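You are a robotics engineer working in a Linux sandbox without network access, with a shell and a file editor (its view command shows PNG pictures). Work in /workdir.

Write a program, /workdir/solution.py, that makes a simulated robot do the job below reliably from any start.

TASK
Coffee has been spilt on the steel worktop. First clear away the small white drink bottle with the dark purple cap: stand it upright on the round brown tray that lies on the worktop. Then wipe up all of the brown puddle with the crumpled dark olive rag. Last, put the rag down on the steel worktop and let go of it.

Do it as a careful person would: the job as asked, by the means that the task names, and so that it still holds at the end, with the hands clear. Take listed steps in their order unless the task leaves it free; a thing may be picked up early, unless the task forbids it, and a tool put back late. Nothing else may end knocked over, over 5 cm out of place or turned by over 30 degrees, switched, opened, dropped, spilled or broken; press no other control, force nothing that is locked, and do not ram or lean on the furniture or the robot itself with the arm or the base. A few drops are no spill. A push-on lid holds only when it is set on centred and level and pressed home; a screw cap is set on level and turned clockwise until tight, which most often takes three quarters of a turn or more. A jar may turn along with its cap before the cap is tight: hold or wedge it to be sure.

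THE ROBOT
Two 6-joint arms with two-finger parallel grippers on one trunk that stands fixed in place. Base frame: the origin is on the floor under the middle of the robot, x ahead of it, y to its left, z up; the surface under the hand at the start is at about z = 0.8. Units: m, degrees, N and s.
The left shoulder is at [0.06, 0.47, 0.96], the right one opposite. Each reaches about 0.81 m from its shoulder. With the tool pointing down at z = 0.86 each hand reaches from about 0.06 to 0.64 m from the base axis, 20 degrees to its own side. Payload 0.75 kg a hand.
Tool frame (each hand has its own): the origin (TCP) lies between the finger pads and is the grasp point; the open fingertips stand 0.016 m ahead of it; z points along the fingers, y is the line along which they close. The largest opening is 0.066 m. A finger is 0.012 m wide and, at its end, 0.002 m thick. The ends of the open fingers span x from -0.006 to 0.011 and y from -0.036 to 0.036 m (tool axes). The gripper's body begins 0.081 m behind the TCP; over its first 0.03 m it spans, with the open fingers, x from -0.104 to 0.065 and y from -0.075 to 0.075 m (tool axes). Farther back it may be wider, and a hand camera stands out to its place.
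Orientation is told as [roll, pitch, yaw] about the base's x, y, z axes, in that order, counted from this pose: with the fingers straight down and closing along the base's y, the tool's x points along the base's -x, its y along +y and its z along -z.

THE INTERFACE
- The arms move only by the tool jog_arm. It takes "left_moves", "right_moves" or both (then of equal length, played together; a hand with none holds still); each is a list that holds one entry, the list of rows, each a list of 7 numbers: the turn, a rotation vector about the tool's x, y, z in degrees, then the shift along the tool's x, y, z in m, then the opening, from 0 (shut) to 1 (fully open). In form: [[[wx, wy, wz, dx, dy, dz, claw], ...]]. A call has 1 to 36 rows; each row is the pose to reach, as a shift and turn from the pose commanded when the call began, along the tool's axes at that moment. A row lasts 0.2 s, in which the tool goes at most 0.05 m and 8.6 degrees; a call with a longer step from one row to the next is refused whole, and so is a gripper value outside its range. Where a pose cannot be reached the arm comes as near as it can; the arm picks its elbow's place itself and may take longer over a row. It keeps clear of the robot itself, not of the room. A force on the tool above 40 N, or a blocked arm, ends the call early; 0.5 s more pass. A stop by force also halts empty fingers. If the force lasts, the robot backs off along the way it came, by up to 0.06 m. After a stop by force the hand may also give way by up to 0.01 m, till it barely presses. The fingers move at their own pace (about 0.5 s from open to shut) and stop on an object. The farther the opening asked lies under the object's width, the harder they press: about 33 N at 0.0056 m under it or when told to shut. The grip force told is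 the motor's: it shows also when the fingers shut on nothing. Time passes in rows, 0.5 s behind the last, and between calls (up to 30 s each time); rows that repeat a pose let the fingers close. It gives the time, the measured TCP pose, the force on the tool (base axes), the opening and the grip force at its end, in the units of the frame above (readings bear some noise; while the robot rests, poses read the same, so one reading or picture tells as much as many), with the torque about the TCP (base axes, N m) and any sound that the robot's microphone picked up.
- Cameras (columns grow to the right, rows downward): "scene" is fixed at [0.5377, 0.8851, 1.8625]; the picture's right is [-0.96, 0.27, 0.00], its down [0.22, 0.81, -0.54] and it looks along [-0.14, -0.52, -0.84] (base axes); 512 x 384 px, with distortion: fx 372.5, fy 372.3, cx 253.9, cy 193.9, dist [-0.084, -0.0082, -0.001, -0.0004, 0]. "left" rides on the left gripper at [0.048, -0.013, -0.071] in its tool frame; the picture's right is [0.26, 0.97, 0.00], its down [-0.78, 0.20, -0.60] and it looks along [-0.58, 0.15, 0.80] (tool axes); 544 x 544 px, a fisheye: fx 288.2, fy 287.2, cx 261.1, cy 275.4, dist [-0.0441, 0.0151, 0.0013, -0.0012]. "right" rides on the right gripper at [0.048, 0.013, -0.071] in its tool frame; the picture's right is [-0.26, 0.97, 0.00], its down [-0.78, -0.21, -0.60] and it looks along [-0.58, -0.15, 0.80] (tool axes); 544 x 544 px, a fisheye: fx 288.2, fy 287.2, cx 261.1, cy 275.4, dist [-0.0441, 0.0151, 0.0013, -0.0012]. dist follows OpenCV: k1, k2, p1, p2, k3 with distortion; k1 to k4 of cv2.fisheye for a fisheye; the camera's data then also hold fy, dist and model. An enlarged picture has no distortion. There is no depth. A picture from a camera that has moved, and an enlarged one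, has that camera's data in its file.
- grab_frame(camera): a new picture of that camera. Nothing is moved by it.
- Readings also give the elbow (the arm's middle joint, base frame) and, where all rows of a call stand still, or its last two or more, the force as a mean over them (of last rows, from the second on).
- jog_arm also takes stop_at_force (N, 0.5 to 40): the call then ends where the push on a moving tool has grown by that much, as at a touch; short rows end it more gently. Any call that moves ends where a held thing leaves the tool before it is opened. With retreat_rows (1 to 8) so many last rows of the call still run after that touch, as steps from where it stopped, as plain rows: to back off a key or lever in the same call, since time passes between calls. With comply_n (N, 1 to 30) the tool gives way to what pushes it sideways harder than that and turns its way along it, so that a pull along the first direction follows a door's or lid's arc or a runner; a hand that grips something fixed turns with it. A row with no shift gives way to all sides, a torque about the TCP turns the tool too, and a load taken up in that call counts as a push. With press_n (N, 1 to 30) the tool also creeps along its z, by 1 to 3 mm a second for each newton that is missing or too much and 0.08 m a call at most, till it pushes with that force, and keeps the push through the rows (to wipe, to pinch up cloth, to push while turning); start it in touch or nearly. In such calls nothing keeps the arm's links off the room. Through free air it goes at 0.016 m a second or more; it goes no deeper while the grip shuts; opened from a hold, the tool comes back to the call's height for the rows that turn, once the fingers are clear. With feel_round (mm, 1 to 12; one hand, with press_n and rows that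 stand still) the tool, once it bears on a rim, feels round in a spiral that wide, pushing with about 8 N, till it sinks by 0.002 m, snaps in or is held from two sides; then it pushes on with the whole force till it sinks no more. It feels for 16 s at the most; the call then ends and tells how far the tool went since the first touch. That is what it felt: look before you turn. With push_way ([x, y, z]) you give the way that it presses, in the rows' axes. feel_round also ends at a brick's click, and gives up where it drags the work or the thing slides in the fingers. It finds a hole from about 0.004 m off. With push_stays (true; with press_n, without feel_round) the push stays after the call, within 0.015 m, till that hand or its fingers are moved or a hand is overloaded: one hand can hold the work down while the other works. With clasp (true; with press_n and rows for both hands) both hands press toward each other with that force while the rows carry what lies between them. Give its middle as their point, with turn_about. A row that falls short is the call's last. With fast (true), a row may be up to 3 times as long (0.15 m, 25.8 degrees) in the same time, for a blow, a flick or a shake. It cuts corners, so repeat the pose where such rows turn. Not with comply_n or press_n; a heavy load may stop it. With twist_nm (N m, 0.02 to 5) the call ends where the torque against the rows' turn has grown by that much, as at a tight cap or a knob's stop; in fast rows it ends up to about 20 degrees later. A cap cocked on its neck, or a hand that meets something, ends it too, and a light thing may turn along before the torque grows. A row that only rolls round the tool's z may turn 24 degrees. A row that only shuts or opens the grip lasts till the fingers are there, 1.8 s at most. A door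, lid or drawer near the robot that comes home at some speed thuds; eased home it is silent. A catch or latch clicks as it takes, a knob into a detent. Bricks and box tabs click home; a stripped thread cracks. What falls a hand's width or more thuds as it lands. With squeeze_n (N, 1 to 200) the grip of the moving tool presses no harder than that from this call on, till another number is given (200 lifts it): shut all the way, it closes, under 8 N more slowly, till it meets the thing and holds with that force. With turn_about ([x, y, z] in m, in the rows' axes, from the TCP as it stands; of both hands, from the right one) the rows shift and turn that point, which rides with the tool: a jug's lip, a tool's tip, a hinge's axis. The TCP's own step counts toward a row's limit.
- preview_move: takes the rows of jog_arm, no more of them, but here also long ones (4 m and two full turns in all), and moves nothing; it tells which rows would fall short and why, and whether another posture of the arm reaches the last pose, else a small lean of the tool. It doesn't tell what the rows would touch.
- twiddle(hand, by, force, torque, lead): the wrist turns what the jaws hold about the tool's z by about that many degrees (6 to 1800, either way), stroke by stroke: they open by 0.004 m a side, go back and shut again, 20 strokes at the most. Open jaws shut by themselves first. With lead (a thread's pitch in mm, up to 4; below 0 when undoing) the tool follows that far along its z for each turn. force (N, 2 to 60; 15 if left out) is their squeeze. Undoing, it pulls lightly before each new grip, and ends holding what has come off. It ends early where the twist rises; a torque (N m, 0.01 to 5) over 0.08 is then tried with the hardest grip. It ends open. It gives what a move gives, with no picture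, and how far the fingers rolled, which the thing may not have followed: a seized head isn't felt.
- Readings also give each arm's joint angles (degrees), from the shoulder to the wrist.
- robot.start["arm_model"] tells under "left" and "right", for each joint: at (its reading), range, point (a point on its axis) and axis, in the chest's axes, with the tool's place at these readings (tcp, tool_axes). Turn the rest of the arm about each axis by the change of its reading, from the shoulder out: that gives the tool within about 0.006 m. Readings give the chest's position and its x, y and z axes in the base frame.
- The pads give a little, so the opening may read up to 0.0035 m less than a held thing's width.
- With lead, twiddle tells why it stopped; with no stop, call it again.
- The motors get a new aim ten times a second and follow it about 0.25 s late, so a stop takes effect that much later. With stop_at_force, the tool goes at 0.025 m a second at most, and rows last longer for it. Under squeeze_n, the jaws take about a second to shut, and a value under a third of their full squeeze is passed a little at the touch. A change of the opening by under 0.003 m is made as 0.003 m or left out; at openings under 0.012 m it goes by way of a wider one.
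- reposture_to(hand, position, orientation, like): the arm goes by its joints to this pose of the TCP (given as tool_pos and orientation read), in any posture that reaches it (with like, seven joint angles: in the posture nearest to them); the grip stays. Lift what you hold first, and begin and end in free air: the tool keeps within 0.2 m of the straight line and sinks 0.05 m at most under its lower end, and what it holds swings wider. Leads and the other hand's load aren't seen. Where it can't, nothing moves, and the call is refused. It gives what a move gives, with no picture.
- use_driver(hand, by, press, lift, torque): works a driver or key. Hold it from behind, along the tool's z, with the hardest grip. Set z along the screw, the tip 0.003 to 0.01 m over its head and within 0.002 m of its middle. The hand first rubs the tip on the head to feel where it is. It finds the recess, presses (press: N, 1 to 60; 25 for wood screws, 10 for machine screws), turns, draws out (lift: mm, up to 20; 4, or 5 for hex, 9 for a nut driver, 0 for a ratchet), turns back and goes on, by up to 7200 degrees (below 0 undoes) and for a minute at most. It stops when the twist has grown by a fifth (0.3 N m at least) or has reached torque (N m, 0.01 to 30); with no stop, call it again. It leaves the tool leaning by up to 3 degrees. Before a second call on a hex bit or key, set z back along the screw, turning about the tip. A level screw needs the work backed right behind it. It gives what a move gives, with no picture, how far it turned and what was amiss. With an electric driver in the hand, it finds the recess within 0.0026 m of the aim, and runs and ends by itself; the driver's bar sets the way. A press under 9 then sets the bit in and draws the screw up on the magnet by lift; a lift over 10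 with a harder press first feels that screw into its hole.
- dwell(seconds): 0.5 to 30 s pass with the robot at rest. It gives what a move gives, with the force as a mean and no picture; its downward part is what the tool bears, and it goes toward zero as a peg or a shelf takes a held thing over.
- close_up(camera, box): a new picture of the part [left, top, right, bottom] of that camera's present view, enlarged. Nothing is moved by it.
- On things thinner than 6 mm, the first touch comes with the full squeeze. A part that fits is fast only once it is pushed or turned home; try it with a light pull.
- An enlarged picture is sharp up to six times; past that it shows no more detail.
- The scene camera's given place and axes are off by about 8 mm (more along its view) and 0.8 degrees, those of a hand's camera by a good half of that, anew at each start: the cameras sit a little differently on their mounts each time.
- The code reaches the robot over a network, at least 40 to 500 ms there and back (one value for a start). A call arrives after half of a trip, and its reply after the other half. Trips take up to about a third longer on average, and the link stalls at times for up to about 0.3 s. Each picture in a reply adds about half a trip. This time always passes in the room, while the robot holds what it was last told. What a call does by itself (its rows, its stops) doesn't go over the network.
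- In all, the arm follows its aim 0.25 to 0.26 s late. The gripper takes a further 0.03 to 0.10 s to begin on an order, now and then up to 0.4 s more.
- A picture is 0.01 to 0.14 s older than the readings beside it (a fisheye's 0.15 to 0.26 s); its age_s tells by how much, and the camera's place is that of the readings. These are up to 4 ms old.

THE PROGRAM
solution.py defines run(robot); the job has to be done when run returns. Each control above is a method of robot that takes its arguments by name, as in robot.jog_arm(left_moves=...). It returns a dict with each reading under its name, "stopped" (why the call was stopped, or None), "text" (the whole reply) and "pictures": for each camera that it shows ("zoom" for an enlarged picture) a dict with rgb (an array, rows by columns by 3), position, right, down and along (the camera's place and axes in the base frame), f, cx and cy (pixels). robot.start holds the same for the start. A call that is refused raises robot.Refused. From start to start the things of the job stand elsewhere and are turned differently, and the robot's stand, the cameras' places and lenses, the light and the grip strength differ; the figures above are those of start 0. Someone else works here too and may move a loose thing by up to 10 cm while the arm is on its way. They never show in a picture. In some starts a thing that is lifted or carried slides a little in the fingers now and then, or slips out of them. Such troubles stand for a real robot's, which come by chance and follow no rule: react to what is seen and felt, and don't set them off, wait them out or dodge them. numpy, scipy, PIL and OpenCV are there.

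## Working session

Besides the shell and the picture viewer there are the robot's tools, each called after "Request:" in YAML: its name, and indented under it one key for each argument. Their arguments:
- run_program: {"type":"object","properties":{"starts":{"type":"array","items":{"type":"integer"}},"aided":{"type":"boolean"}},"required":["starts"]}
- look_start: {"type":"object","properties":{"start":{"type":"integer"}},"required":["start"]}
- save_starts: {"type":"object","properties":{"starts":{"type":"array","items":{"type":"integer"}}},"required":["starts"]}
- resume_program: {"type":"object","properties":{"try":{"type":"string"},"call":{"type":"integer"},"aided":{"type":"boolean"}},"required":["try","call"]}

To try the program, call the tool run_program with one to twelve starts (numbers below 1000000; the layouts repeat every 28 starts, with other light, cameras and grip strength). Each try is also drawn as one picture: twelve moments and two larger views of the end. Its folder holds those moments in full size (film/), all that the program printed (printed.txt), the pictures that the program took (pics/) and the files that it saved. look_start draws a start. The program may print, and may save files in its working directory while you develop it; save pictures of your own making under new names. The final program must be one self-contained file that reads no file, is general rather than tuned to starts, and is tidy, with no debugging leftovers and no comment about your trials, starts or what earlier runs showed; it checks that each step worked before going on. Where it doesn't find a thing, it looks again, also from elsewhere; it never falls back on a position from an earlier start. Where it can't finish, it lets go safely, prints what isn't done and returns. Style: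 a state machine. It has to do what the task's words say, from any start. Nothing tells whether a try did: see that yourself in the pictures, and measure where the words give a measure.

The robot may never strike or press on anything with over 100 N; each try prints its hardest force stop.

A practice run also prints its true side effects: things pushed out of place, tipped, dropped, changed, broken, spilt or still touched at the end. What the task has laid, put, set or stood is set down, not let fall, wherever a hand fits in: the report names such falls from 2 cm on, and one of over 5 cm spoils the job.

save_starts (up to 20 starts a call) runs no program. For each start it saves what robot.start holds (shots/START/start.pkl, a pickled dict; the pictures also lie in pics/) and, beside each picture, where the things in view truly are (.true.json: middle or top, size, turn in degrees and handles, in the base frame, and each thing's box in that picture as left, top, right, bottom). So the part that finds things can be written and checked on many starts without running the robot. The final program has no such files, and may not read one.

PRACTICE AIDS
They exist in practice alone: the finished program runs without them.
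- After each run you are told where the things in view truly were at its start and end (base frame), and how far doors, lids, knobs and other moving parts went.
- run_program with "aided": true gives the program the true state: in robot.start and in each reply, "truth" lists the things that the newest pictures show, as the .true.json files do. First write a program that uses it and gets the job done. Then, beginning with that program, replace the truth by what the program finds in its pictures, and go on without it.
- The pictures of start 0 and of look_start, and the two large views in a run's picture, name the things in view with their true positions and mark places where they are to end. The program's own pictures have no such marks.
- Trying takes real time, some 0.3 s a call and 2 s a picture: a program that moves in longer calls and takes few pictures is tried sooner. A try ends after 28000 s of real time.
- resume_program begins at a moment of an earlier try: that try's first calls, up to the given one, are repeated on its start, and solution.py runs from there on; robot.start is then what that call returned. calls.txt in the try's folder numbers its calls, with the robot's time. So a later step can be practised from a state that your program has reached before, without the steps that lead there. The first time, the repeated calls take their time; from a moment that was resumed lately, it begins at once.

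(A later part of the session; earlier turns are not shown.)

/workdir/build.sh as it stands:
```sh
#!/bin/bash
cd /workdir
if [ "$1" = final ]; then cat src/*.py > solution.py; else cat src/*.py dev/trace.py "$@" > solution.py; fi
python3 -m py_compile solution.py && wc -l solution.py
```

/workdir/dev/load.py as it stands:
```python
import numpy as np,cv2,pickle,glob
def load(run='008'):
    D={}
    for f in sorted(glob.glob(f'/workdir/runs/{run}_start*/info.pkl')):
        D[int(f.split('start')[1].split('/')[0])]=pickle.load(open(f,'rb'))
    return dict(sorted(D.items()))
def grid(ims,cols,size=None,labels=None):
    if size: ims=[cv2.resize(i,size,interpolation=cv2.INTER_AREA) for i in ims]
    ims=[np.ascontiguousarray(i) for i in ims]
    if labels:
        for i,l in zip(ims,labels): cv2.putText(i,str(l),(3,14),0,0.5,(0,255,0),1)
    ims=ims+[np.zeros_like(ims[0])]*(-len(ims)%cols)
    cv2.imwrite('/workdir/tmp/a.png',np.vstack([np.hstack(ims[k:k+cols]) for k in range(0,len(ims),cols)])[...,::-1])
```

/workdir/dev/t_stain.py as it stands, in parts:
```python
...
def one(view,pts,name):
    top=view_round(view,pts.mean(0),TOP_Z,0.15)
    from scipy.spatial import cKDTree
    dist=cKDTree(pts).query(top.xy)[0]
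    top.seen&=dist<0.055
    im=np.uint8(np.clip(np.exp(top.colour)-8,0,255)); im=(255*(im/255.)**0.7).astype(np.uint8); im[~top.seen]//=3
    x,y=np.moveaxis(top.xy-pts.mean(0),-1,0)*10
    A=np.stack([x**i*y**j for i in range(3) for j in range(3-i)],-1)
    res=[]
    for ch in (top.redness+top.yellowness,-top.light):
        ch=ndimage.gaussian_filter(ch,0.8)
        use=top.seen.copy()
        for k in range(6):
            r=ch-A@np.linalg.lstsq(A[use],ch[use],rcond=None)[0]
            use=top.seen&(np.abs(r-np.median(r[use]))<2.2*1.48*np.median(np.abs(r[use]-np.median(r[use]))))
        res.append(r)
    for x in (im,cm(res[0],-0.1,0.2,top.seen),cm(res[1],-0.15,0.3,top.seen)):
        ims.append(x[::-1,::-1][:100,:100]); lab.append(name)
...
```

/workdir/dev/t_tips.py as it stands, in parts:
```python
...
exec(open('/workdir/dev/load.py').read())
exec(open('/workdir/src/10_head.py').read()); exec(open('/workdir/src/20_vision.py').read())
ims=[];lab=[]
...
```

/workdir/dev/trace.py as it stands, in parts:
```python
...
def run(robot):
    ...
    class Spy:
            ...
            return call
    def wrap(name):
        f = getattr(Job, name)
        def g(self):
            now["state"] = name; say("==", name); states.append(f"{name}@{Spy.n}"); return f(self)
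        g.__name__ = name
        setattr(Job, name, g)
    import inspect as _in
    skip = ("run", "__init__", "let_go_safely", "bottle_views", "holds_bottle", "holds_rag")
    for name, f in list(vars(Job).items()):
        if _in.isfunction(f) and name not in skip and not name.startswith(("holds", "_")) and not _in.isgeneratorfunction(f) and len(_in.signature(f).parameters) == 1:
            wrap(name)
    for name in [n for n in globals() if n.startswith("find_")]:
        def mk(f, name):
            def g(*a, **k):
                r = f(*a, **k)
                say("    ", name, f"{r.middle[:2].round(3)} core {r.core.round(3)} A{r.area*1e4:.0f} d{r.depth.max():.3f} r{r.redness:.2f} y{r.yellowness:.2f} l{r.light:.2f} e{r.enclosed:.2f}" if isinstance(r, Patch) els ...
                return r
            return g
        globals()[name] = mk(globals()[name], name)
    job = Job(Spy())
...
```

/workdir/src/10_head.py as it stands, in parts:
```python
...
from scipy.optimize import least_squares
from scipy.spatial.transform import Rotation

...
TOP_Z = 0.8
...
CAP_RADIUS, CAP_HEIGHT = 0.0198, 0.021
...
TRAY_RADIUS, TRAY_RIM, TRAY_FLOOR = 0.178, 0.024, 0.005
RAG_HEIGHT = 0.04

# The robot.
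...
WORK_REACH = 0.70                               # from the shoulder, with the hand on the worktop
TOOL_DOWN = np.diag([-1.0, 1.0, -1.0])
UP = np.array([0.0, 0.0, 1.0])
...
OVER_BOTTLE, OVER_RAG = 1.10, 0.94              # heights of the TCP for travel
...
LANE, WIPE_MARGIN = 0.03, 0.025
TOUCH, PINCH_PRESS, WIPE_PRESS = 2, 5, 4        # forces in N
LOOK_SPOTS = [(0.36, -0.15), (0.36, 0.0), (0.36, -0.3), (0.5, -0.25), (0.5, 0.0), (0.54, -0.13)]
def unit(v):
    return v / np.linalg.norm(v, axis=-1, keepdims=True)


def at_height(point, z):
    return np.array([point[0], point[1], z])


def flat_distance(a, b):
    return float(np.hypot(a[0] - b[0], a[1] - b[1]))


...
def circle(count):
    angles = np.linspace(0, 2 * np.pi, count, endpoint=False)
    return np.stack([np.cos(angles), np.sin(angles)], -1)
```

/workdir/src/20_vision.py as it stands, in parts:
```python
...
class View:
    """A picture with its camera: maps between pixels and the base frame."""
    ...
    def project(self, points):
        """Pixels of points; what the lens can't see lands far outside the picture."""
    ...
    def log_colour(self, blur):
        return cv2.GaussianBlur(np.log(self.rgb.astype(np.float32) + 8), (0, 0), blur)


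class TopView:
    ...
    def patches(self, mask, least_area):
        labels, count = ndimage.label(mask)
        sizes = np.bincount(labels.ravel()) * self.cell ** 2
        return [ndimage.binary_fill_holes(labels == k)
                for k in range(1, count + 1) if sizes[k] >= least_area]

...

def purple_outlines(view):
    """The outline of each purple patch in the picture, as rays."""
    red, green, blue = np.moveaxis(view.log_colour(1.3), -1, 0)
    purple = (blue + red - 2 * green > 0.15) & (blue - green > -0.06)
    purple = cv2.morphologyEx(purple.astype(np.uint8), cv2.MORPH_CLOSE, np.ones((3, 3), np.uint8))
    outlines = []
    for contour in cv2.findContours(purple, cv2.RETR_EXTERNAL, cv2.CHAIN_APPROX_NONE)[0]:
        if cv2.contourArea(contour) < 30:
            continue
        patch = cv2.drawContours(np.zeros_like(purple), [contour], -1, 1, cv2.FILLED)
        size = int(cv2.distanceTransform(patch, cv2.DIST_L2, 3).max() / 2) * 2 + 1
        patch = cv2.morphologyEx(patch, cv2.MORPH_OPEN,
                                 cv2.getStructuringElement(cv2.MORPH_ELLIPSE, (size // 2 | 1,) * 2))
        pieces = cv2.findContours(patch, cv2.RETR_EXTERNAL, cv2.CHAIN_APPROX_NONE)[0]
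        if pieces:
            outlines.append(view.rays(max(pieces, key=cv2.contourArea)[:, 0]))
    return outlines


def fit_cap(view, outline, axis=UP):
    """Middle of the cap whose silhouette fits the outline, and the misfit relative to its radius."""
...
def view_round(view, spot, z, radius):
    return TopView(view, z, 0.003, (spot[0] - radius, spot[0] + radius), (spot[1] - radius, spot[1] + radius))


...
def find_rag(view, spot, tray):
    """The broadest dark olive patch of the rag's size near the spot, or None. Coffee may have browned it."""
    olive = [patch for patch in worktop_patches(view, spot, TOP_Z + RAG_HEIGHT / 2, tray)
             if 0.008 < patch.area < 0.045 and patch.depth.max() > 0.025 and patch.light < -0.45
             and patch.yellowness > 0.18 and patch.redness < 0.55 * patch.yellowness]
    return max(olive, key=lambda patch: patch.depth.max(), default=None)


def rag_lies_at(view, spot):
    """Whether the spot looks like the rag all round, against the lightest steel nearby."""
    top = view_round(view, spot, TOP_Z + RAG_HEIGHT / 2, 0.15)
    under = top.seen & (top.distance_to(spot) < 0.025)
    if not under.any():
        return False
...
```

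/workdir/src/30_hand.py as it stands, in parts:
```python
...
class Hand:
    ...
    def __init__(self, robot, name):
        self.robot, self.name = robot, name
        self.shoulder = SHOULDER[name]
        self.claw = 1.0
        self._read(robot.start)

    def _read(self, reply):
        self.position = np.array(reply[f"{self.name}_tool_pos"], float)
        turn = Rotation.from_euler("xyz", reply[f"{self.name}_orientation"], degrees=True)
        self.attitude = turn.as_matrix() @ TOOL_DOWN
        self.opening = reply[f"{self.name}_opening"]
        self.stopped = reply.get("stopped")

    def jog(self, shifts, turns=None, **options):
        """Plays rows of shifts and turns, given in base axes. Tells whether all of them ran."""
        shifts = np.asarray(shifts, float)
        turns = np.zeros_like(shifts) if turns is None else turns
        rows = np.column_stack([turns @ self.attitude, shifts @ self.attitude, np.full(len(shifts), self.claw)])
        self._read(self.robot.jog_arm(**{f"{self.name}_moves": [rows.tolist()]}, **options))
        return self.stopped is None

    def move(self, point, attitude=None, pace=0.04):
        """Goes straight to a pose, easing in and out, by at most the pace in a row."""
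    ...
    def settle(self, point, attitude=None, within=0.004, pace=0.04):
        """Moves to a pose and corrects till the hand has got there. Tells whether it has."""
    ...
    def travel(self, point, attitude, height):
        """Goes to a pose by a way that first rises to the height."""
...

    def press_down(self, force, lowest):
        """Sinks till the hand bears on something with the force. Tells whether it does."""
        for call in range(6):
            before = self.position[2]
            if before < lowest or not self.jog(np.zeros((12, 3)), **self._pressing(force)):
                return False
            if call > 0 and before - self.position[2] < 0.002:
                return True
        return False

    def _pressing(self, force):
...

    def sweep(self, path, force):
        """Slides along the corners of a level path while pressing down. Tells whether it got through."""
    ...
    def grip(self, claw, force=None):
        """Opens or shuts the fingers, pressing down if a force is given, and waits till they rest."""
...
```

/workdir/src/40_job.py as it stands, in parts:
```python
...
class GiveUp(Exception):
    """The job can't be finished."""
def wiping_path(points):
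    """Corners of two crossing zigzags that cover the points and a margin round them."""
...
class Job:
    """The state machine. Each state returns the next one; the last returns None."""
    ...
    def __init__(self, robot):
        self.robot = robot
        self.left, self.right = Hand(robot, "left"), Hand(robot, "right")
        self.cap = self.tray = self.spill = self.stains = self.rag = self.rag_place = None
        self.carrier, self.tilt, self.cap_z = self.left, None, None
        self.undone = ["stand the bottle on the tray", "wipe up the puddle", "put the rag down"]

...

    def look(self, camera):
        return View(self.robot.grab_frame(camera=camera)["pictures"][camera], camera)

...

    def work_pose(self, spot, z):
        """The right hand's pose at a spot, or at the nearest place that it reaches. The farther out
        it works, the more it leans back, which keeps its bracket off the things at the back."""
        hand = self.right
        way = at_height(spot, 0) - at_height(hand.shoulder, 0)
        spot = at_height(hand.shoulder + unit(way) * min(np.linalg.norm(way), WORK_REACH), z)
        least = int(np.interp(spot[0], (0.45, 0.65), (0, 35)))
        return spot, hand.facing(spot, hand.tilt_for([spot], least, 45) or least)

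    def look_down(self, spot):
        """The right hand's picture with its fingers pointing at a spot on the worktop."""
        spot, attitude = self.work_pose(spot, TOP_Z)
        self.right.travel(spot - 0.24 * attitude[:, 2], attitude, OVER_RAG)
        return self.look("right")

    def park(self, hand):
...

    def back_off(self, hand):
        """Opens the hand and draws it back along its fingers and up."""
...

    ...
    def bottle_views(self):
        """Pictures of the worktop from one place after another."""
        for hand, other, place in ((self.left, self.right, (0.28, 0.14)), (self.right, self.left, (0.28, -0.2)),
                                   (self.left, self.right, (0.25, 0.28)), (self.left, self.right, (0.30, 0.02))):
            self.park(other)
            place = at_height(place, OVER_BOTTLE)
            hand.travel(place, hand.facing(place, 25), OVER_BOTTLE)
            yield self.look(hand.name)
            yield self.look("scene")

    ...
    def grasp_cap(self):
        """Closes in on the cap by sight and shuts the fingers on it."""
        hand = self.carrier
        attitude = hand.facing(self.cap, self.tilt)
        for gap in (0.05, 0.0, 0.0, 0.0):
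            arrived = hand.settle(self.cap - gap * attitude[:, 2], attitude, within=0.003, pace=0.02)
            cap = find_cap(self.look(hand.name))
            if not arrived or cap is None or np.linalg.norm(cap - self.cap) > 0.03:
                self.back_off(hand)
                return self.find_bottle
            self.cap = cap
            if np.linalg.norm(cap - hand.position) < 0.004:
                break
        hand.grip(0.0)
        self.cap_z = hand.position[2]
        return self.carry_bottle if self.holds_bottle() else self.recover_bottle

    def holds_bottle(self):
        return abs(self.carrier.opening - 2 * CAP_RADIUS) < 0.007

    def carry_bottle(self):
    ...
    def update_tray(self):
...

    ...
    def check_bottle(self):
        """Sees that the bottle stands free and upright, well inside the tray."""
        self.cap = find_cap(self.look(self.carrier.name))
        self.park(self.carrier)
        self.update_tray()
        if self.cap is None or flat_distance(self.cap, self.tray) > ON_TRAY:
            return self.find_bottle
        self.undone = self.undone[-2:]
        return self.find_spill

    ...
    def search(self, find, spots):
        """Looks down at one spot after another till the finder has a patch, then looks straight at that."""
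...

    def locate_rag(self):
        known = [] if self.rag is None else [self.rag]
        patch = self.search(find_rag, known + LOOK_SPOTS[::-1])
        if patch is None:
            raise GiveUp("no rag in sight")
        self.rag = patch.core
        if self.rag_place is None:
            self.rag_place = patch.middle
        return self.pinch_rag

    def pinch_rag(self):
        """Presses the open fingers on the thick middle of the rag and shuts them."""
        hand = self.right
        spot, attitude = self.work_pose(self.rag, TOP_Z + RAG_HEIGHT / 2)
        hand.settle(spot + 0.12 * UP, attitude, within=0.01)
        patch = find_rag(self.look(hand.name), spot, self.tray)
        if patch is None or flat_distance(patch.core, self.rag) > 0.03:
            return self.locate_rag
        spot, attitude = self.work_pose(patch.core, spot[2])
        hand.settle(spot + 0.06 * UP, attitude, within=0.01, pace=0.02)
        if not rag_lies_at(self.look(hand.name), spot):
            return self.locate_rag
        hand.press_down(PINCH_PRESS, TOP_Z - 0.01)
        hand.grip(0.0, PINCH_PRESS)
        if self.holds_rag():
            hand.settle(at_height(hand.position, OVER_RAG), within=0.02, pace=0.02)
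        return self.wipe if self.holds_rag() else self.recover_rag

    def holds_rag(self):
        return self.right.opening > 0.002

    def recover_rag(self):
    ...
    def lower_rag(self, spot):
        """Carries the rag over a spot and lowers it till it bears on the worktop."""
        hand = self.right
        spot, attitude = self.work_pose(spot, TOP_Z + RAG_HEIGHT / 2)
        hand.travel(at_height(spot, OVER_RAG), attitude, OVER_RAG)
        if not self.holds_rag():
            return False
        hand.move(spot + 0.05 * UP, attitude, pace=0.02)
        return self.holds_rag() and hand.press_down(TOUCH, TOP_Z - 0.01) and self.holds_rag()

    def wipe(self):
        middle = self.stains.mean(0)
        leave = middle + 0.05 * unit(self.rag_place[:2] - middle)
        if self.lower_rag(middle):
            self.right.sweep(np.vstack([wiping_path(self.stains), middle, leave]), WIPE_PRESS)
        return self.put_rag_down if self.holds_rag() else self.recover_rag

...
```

View /workdir/tmp/a.png

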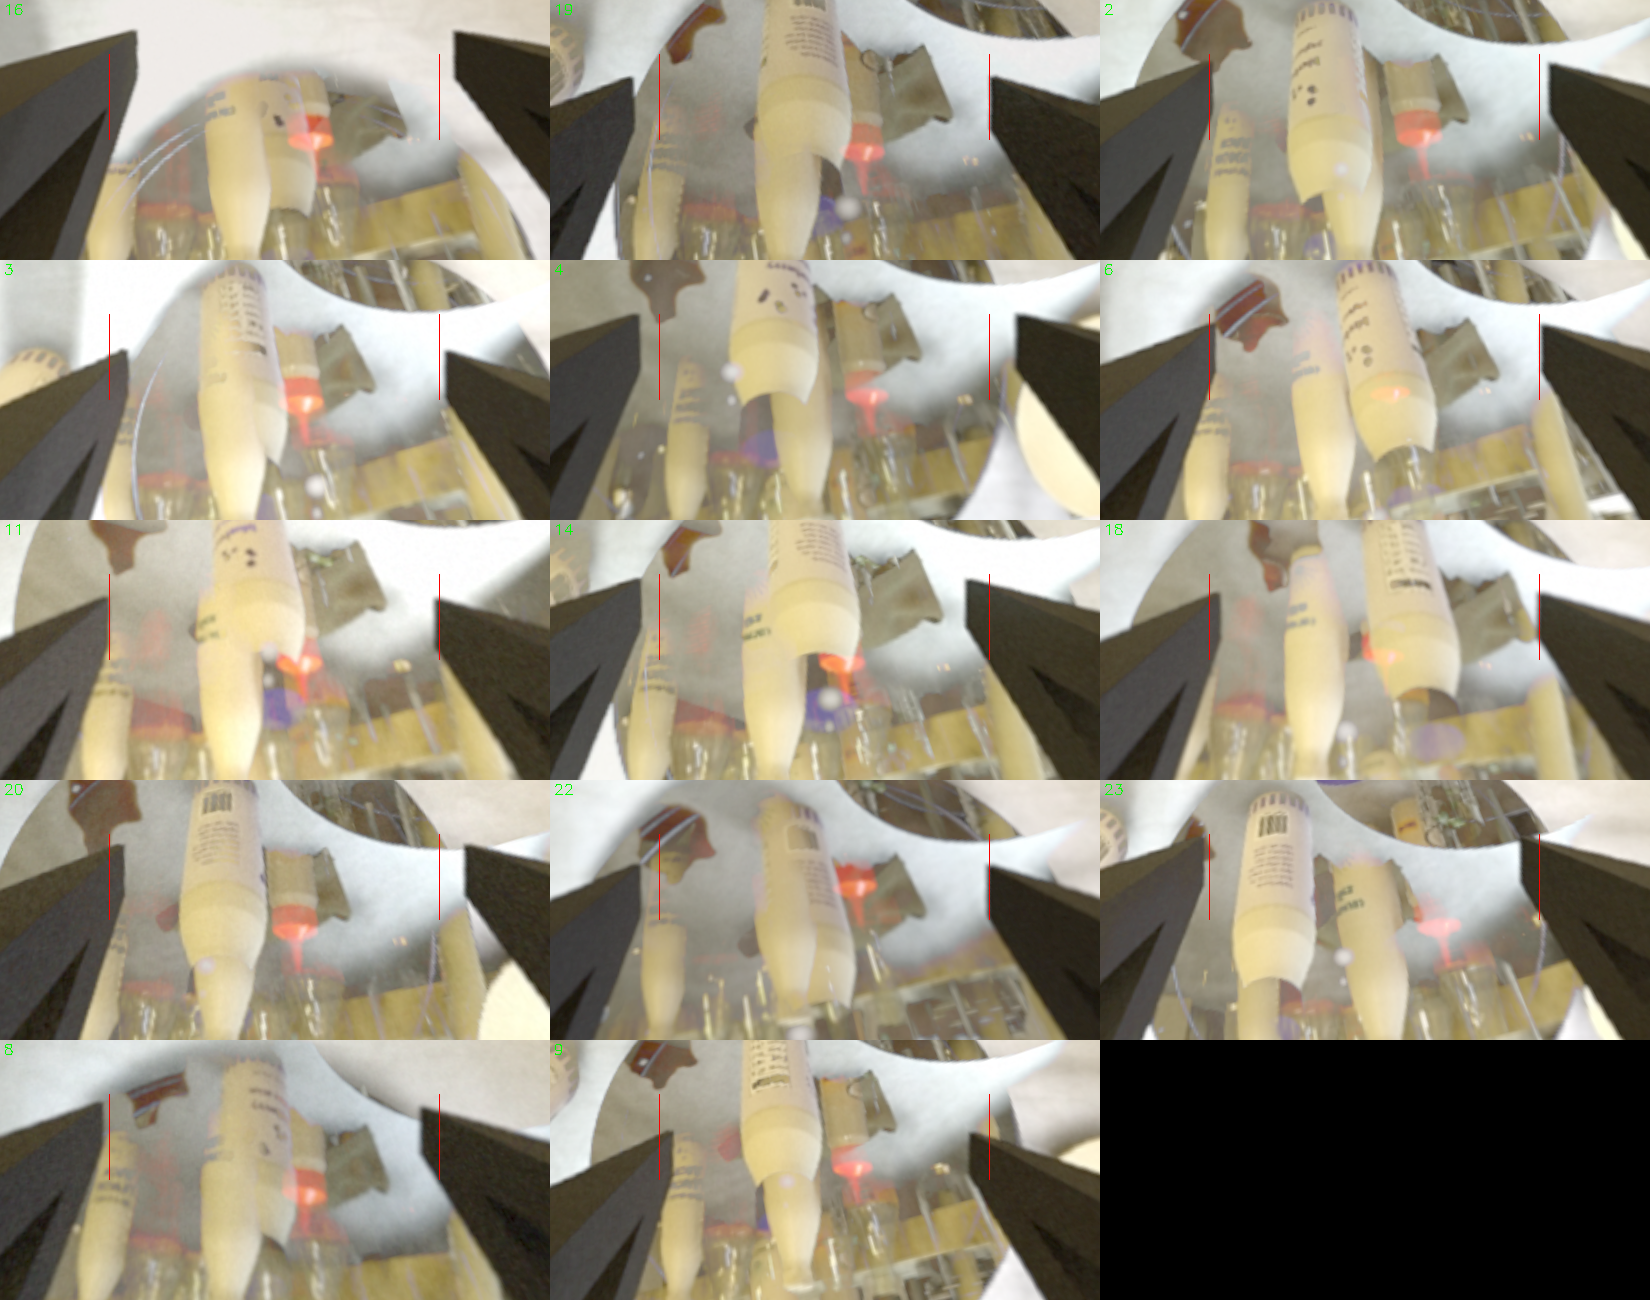

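```bash
cd /workdir && python3 - <<'EOF'
s=open('src/20_vision.py').read()
s=s.replace('''def purple_outlines(view):''','''def find_lens(view, attitude, stated):
    """The true place of a hand's camera in the tool frame, from where it sees the open fingertips.
    None if they don't stand out from what lies behind them."""
    cell = 0.0004
    x, y = np.meshgrid(np.arange(-0.02, 0.03, cell), np.arange(-0.06, 0.06, cell), indexing="ij")
    plane = np.stack([x, y, np.full_like(x, TIP_CORNER[2])], -1)
    pixels = view.project(view.position + (plane - stated) @ attitude.T).astype(np.float32)
    light = np.minimum(cv2.remap(view.log_colour(0.8), pixels, None, cv2.INTER_LINEAR).mean(-1), np.log(110))
    up, out = np.meshgrid(np.arange(-35, 13) * cell, np.arange(-12, 36) * cell, indexing="ij")
    beside_finger = (up > -0.37 * out) | (out < np.maximum(0, -0.5 * (up + 0.01)))
    corners = []
    for way in (1, -1):
        half = np.s_[:, ::way]
        outer = np.s_[:, light.shape[1] // 2:]
        match = cv2.matchTemplate(np.float32(light[half][outer]), np.float32(beside_finger), cv2.TM_CCOEFF_NORMED)
        if match.max() < 0.75:
            return None
        row, column = np.unravel_index(np.argmax(match), match.shape)
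        corners.append(plane[half][outer][row + 35, column + 12])
    scale = 2 * TIP_CORNER[1] / (corners[0][1] - corners[1][1])
    lens = TIP_CORNER * [1, 0, 1] - scale * (np.mean(corners, 0) - stated)
    return lens if abs(corners[0][0] - corners[1][0]) < 0.003 and np.linalg.norm(lens - stated) < 0.02 else None


def purple_outlines(view):''')
s+='''

def find_stains(view, spill):
    """The places at and near the spill that are still browner than the steel round them."""
    top = view_round(view, spill.middle, TOP_Z, np.ptp(spill.points, axis=0).max() / 2 + 0.09)
    away = cKDTree(spill.points).query(top.xy)[0]
    top.seen &= away < 0.06
    x, y = np.moveaxis(top.xy - spill.middle[:2], -1, 0)
    terms = np.stack([np.ones_like(x), x, y, x * x, x * y, y * y], -1)
    tint = ndimage.gaussian_filter(top.redness + top.yellowness, 0.8)
    steel = top.seen
    for _ in range(6):
        brown = tint - terms @ np.linalg.lstsq(terms[steel], tint[steel], rcond=None)[0]
        steel = top.seen & (np.abs(brown) < 3 * np.median(np.abs(brown[top.seen])))
    inside = ndimage.binary_erosion(top.seen)
    stains = [top.xy[patch] for patch in top.patches(top.seen & (brown > 0.07), 2e-5) if inside[patch].all()]
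    return np.vstack(stains) if stains else None
'''
open('src/20_vision.py','w').write(s)
s=open('src/10_head.py').read()
s=s.replace("TOOL_DOWN =","TIP_CORNER = np.array([0.008, 0.033, 0.016])    # an open finger's inner corner, in the tool frame\nTOOL_DOWN =")
s=s.replace("from scipy.spatial.transform","from scipy.spatial import cKDTree\nfrom scipy.spatial.transform")
open('src/10_head.py','w').write(s)
EOF
cat > dev/t_lens.py <<'EOF'
import sys,pickle,glob,json
exec(open('/workdir/dev/load.py').read())
exec(open('/workdir/src/10_head.py').read()); exec(open('/workdir/src/20_vision.py').read())
np.set_printoptions(precision=1,suppress=True,linewidth=200)
D=load(); allv={'left':[],'right':[]}
def seq(s,h,pics):
    st=pickle.load(open(f'/workdir/shots/{s}/start.pkl','rb'))
    R=Rotation.from_euler('xyz',st[h+'_orientation'],degrees=True).as_matrix()@TOOL_DOWN; p=np.array(st[h+'_tool_pos'])
    v=View(st['pictures'][h],h); stated=np.array([0.048,-0.013 if h=='left' else 0.013,-0.0705]); out=''
    for q in [v.rgb]+pics:
        v.rgb=np.maximum(v.rgb,q); l=find_lens(v,R,stated)
        out+=' '+('None' if l is None else ','.join('%d'%round(x) for x in (l-stated)*1000)).ljust(9)
    if l is not None: allv[h].append(l-stated)
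    return out,l,stated
for s in D:
    o,l,stated=seq(s,'left',[p['rgb'] for tag,c,p,t,r in D[s] if c=='left'][:3])
    tag,c,p,t,r=[x for x in D[s] if x[0]=='lifted'][0]
    v=View(p,c); cap,mis=fit_cap(v,max(purple_outlines(v),key=len)); R=Rotation.from_euler('xyz',r['left_orientation'],degrees=True).as_matrix()@TOOL_DOWN
    print(s,o,'| held cap',((cap-v.position)@R+stated)*1000,((cap-v.position)@R+l)*1000 if l is not None else '',r['left_opening'],'|',seq(s,'right',[p['rgb'] for tag,c,p,t,r in D[s] if c=='right'][:2])[0])
for d in sorted(glob.glob('/workdir/runs/009_start*')+glob.glob('/workdir/runs/010_start*')):
    V,J=pickle.load(open(d+'/views.pkl','rb')); s=int(d.split('start')[1])
    print(s,seq(s,'left',[q['rgb'] for n,sta,c,q in V if c=='left'][:3])[0],'|',seq(s,'right',[q['rgb'] for n,sta,c,q in V if c=='right'][:2])[0])
for h in allv: print(h,np.mean(allv[h],0)*1000,np.std(allv[h],0)*1000)
class S: pass
for d in sorted(glob.glob('/workdir/runs/009_start*')+glob.glob('/workdir/runs/010_start*')):
    V,J=pickle.load(open(d+'/views.pkl','rb')); sp=S(); sp.points=J['spill']; sp.middle=at_height(sp.points.mean(0),0.8)
    for n,st,c,p in [v for v in V if 'dist' not in v[3] and v[1].startswith('check_w')][-2:]:
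        r=find_stains(View(p,c),sp); print(d.split('/')[-1],c[0],None if r is None else round(len(r)*0.09,1),end='; ')
EOF
python3 dev/t_lens.py
```

```text
1  None      -4,4,3    -4,4,3    -4,4,3    | held cap [ 5.5 -3.9  3.6] [1.8 0.  6.2] 0.0384 |  -2,4,1    -2,4,2    -2,4,2   
5  None      -2,-1,3   -2,0,4    -2,0,4    | held cap [0.4 0.9 4.7] [-1.5  0.6  8.2] 0.0388 |  -2,-1,4   -2,-1,4   -2,-1,4  
7  -6,5,4    -6,5,4    -6,5,4    -6,5,4    | held cap [ 6.5 -3.3 -2.8] [0.2 1.3 1.2] 0.0378 |  -6,-1,7   -6,-1,8   -6,-1,8  
10  None      1,3,2     1,3,2     1,3,2     | held cap [ 1.4 -1.9  6.4] [2.2 1.1 7.9] 0.0385 |  0,-3,-2   -1,-3,-1  -1,-3,-1 
12  None      4,0,-1    4,0,-1    4,0,-1    | held cap [-5.6  1.1  3.9] [-1.9  1.   3.4] 0.0387 |  -1,2,-4   -2,2,-3   -2,2,-3  
13  7,-2,-14  5,-3,-7   5,-3,-7   5,-3,-7   | held cap [-5.5  3.6  9. ] [-0.5  0.7  1.6] 0.0383 |  5,-1,-7   5,0,-6    5,0,-6   
15  None      -1,2,5    -1,2,5    -1,2,5    | held cap [5.4 0.7 9.2] [ 4.2  2.6 14.6] 0.0374 |  -5,-4,-1  -5,-4,0   -5,-4,0  
16  -8,-4,-2  -8,-4,-2  -8,-4,-2  -8,-4,-2  | held cap [34.9 13.  42.8] [27.3  9.1 41.2] 0.0 |  7,-2,-3  
17  None      6,2,-1    6,2,-2    6,2,-2    | held cap [-6.9 -1.5  4.7] [-1.1  0.7  3.1] 0.0383 |  0,4,4     0,4,4     0,4,4    
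21  None      4,0,1     4,0,1     4,0,1     | held cap [-4.   1.2  1.5] [0.2 1.3 2. ] 0.0378 |  -6,-2,8   -6,-2,8   -6,-2,8  
24  2,2,4     2,2,4     2,2,4     2,2,4     | held cap [-4.1 -1.   2.1] [-1.8  1.2  6.6] 0.0383 |  -7,4,1    -7,4,1    -7,4,1   
27  None      -8,-4,6   -8,-4,6   -8,-4,5   | held cap [13.6  5.5  0.7] [6.  1.  6.1] 0.0377 |  -4,-4,-1  -5,-4,-1  -5,-4,-1 
16  -8,-4,-2  -8,-4,-2  -8,-4,-2  -8,-4,-2  |  7,-2,-3   7,-2,-3   7,-2,-3  
19  None      -2,4,7    -2,4,7    -2,4,7    |  -6,-2,5   -6,-2,5   -6,-2,5  
2  None      -3,0,3    -3,0,3    -3,0,3    |  0,-2,-1   0,-2,-1   0,-2,-1  
3  None      5,-3,-2   5,-3,-2   5,-3,-2   |  -4,4,1    -4,4,1    -4,4,1   
4  -9,2,12   -8,2,11   -8,2,11   -8,2,11   |  -2,2,2    -3,2,3    -3,2,3   
6  None      -1,0,1    -1,0,1    -1,0,1    |  -4,2,-1   -4,2,-1   -4,2,-1  
11  None      1,0,1     1,0,1     1,0,1     |  -4,2,6    -4,2,6    -4,2,6   
14  None      -3,4,-1   -3,4,-1   -3,4,-1   |  -2,2,3    -2,3,4    -2,3,4   
18  None      2,-1,-2   2,-1,-2   2,-1,-2   |  -8,-3,15  -9,-3,16  -9,-3,16 
20  -3,-4,4   -3,-3,4   -3,-3,4   -3,-3,4   |  -1,2,4    -1,2,5    -1,2,5   
22  None      1,3,5     1,3,5     1,3,5     |  -10,-3,7  -10,-3,7  -10,-4,7 
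23  None      -2,3,-2   -2,3,-2   -2,3,-2   |  -4,2,3    -4,2,3    -4,1,3   
8  0,2,-3    0,2,-2    0,2,-2    0,2,-2    |  0,0,3     0,0,3     0,0,3    
9  None      8,0,-7    8,0,-7    8,0,-7    |  -5,-1,1   -5,-1,1   -5,-1,1  
left [-0.8  0.5  1.2] [4.4 2.7 4. ]
right [-2.5 -0.1  2.4] [4.2 2.6 4.6]
009_start16 r None; 009_start16 s None; 009_start19 r None; 009_start19 s None; 009_start2 r None; 009_start2 s None; 009_start3 r None; 009_start3 s None; 009_start4 r None; 009_start4 s None; 009_start6 r None; 009_start6 s None; 010_start11 r 50.6; 010_start11 s 50.6; 010_start14 r 32.2; 010_start14 s 36.5; 010_start18 r 18.6; 010_start18 s 17.6; 010_start20 r 29.2; 010_start20 s 32.0; 010_start22 r 11.2; 010_start22 s 13.0; 010_start8 r 46.9; 010_start8 s 51.9; 010_start9 r 32.0; 010_start9 s 36.1; 
```

```bash
cd /workdir && python3 - <<'EOF'
s=open('src/30_hand.py').read()
s=s.replace('''        self._read(robot.start)

''','''        self._read(robot.start)
        self._brightest = View(robot.start["pictures"][name], name)
        self._stated_lens = self.lens = (self._brightest.position - self.position) @ self.attitude
        self._first_attitude = self.attitude

''')
s=s.replace('''    def jog(self,''','''    def look(self):
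        """The hand's picture, with the camera put where the fingertips show it to be. The fingers
        stand out as what stays dark in all the pictures that were taken with them open."""
        view = View(self.robot.grab_frame(camera=self.name)["pictures"][self.name], self.name)
        if self.opening > 0.065:
            self._brightest.rgb = np.maximum(self._brightest.rgb, view.rgb)
            lens = find_lens(self._brightest, self._first_attitude, self._stated_lens)
            self.lens = self.lens if lens is None else lens
        view.position = self.position + self.attitude @ self.lens
        return view

    def look_closely(self, points):
        """An enlarged picture of the points, with an exposure of its own."""
        view = self.look()
        pixels = np.clip(view.project(points), 0, view.rgb.shape[1::-1])
        box = [int(edge) for edge in (*pixels.min(0), *pixels.max(0))]
        close = View(self.robot.close_up(camera=self.name, box=box)["pictures"]["zoom"], self.name)
        close.position = view.position
        return close

    def jog(self,''')
s=s.replace('''        for call in range(6):
            before = self.position[2]
            if before < lowest or not self.jog(np.zeros((12, 3)), **self._pressing(force)):
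                return False
            if call > 0 and before - self.position[2] < 0.002:''','''        for call in range(12):
            before = self.position[2]
            if before < lowest or not self.jog(np.zeros((14, 3)), **self._pressing(force)):
                return False
            if call > 0 and before - self.position[2] < 0.0015:''')
open('src/30_hand.py','w').write(s)

s=open('src/40_job.py').read()
a=s.index('    def look(self, camera)'); b=s.index('    def work_pose(')
s=s[:a]+'''    def look_at_scene(self):
        return View(self.robot.grab_frame(camera="scene")["pictures"]["scene"], "scene")

'''+s[b:]
s=s.replace('self.look("scene")','self.look_at_scene()').replace('self.look(hand.name)','hand.look()').replace('self.look(self.carrier.name)','self.carrier.look()')
s=s.replace('''    def look_down(self, spot):
        """The right hand's picture with its fingers pointing at a spot on the worktop."""
        spot, attitude = self.work_pose(spot, TOP_Z)
        self.right.travel(spot - 0.24 * attitude[:, 2], attitude, OVER_RAG)
        return self.look("right")
''','''    def point_at(self, spot):
        """Holds the right hand high, with its fingers pointing at a spot on the worktop."""
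        spot, attitude = self.work_pose(spot, TOP_Z)
        self.right.travel(spot - 0.24 * attitude[:, 2], attitude, OVER_RAG)

    def look_down(self, spot):
        self.point_at(spot)
        return self.right.look()
''')
s=s.replace('''        return self.carry_bottle if self.holds_bottle() else self.recover_bottle

    def holds_bottle(self):
        return abs(self.carrier.opening - 2 * CAP_RADIUS) < 0.007
''','''        return self.carry_bottle if abs(hand.opening - 2 * CAP_RADIUS) < 0.006 else self.recover_bottle

    def holds_bottle(self):
        return self.carrier.opening > CAP_RADIUS
''')
a=s.index('    def locate_rag'); b=s.index('    def holds_rag')
s=s[:a]+'''    def locate_rag(self):
        known = [] if self.rag is None else [self.rag]
        patch = self.search(find_rag, known + LOOK_SPOTS[::-1])
        if patch is None:
            raise GiveUp("no rag in sight")
        self.rag = patch.core
        if self.dry_side is None:
            self.dry_side = unit(patch.middle - self.spill.middle)
        return self.pinch_rag

    def pinch_rag(self):
        """Presses the open fingers on the thick middle of the rag and shuts them."""
        hand = self.right
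        spot, attitude = self.work_pose(self.rag, TOP_Z + RAG_HEIGHT / 2)
        hand.settle(spot - 0.14 * attitude[:, 2], attitude, within=0.015)
        patch = find_rag(hand.look(), spot, self.tray)
        if patch is not None:
            if flat_distance(patch.core, self.rag) > 0.03:
                self.rag = patch.core
                return self.locate_rag
            spot, attitude = self.work_pose(patch.core, spot[2])
        hand.settle(spot + 0.05 * UP, attitude, within=0.01, pace=0.02)
        if not rag_lies_at(hand.look(), spot):
            return self.locate_rag
        hand.press_down(PINCH_PRESS, TOP_Z - 0.01)
        hand.grip(0.0, PINCH_PRESS)
        if self.holds_rag():
            hand.settle(at_height(hand.position, OVER_RAG), within=0.02, pace=0.02)
        return self.wipe if self.holds_rag() else self.recover_rag

'''+s[b:]
a=s.index('    def wipe(self)')
s=s[:a]+'''    def beside_spill(self, distance):
        """A place on the side of the spill where the rag lay, with room for the rag beside the tray."""
        place = self.spill.middle + distance * self.dry_side
        way = at_height(place - self.tray, 0)
        return place + unit(way) * max(0.0, TRAY_RADIUS + RAG_SPREAD - np.linalg.norm(way))

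    def wipe(self):
        """Sets the rag down beside the coffee and rubs it to and fro over all of it."""
        self.update_tray()
        entry = self.beside_spill(np.max((self.spill.points - self.spill.middle[:2]) @ self.dry_side[:2]) + 0.08)
        through = self.lower_rag(entry) and self.right.sweep([*wiping_path(self.stains), entry[:2]], TOUCH)
        if not self.holds_rag():
            return self.recover_rag
        return self.put_rag_down if through else self.wipe

    def put_rag_down(self):
        if not self.lower_rag(self.beside_spill(0.21)):
            return self.put_rag_down if self.holds_rag() else self.recover_rag
        self.rag = self.right.position
        self.back_off(self.right)
        return self.check_worktop

    def check_worktop(self):
        """Sees that no coffee is left and that the rag has stayed on the worktop."""
        self.point_at(self.spill.middle)
        rim = self.spill.middle[:2] + (np.ptp(self.spill.points, axis=0).max() / 2 + 0.06) * circle(16)
        self.stains = find_stains(self.right.look_closely([at_height(point, TOP_Z) for point in rim]), self.spill)
        if self.stains is not None:
            return self.locate_rag
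        self.undone = self.undone[-1:]
        if self.search(find_rag, [self.rag] + LOOK_SPOTS[::-1]) is None:
            raise GiveUp("the rag is not to be seen on the worktop")
        self.park(self.right)
        return None


def run(robot):
    Job(robot).run()
'''
s=s.replace("self.rag = self.rag_place = None","self.rag = self.dry_side = None")
s=s.replace("hand.move(spot + 0.05 * UP, attitude, pace=0.02)\n        return self.holds_rag()","hand.move(spot + 0.03 * UP, attitude, pace=0.02)\n        return self.holds_rag()")
open('src/40_job.py','w').write(s)
s=open('src/10_head.py').read()
s=s.replace("RAG_HEIGHT = 0.04\n","RAG_HEIGHT, RAG_SPREAD = 0.04, 0.12\n")
s=s.replace("TOUCH, PINCH_PRESS, WIPE_PRESS = 2, 5, 4        # forces in N","TOUCH, PINCH_PRESS = 4, 5                       # forces in N")
open('src/10_head.py','w').write(s)
s=open('dev/trace.py').read()
s=s.replace('"holds_rag")','"holds_rag", "update_tray", "look_at_scene")').replace('if n.startswith("find_")]','if n.startswith(("find_", "rag_lies")) and n != "find_lens"]')
s=s.replace('str(r)[:80].replace("\\n", "")','str(np.shape(r) or r)')
s=s.replace('states.append(f"{name}@{Spy.n}")','states.append(f"{name[:9]}@{Spy.n}")')
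open('dev/trace.py','w').write(s)
EOF
cat > dev/bottleonly.py <<'EOF'
Job.find_spill = lambda self: None
EOF
./build.sh dev/bottleonly.py
```

```text
855 solution.py
```

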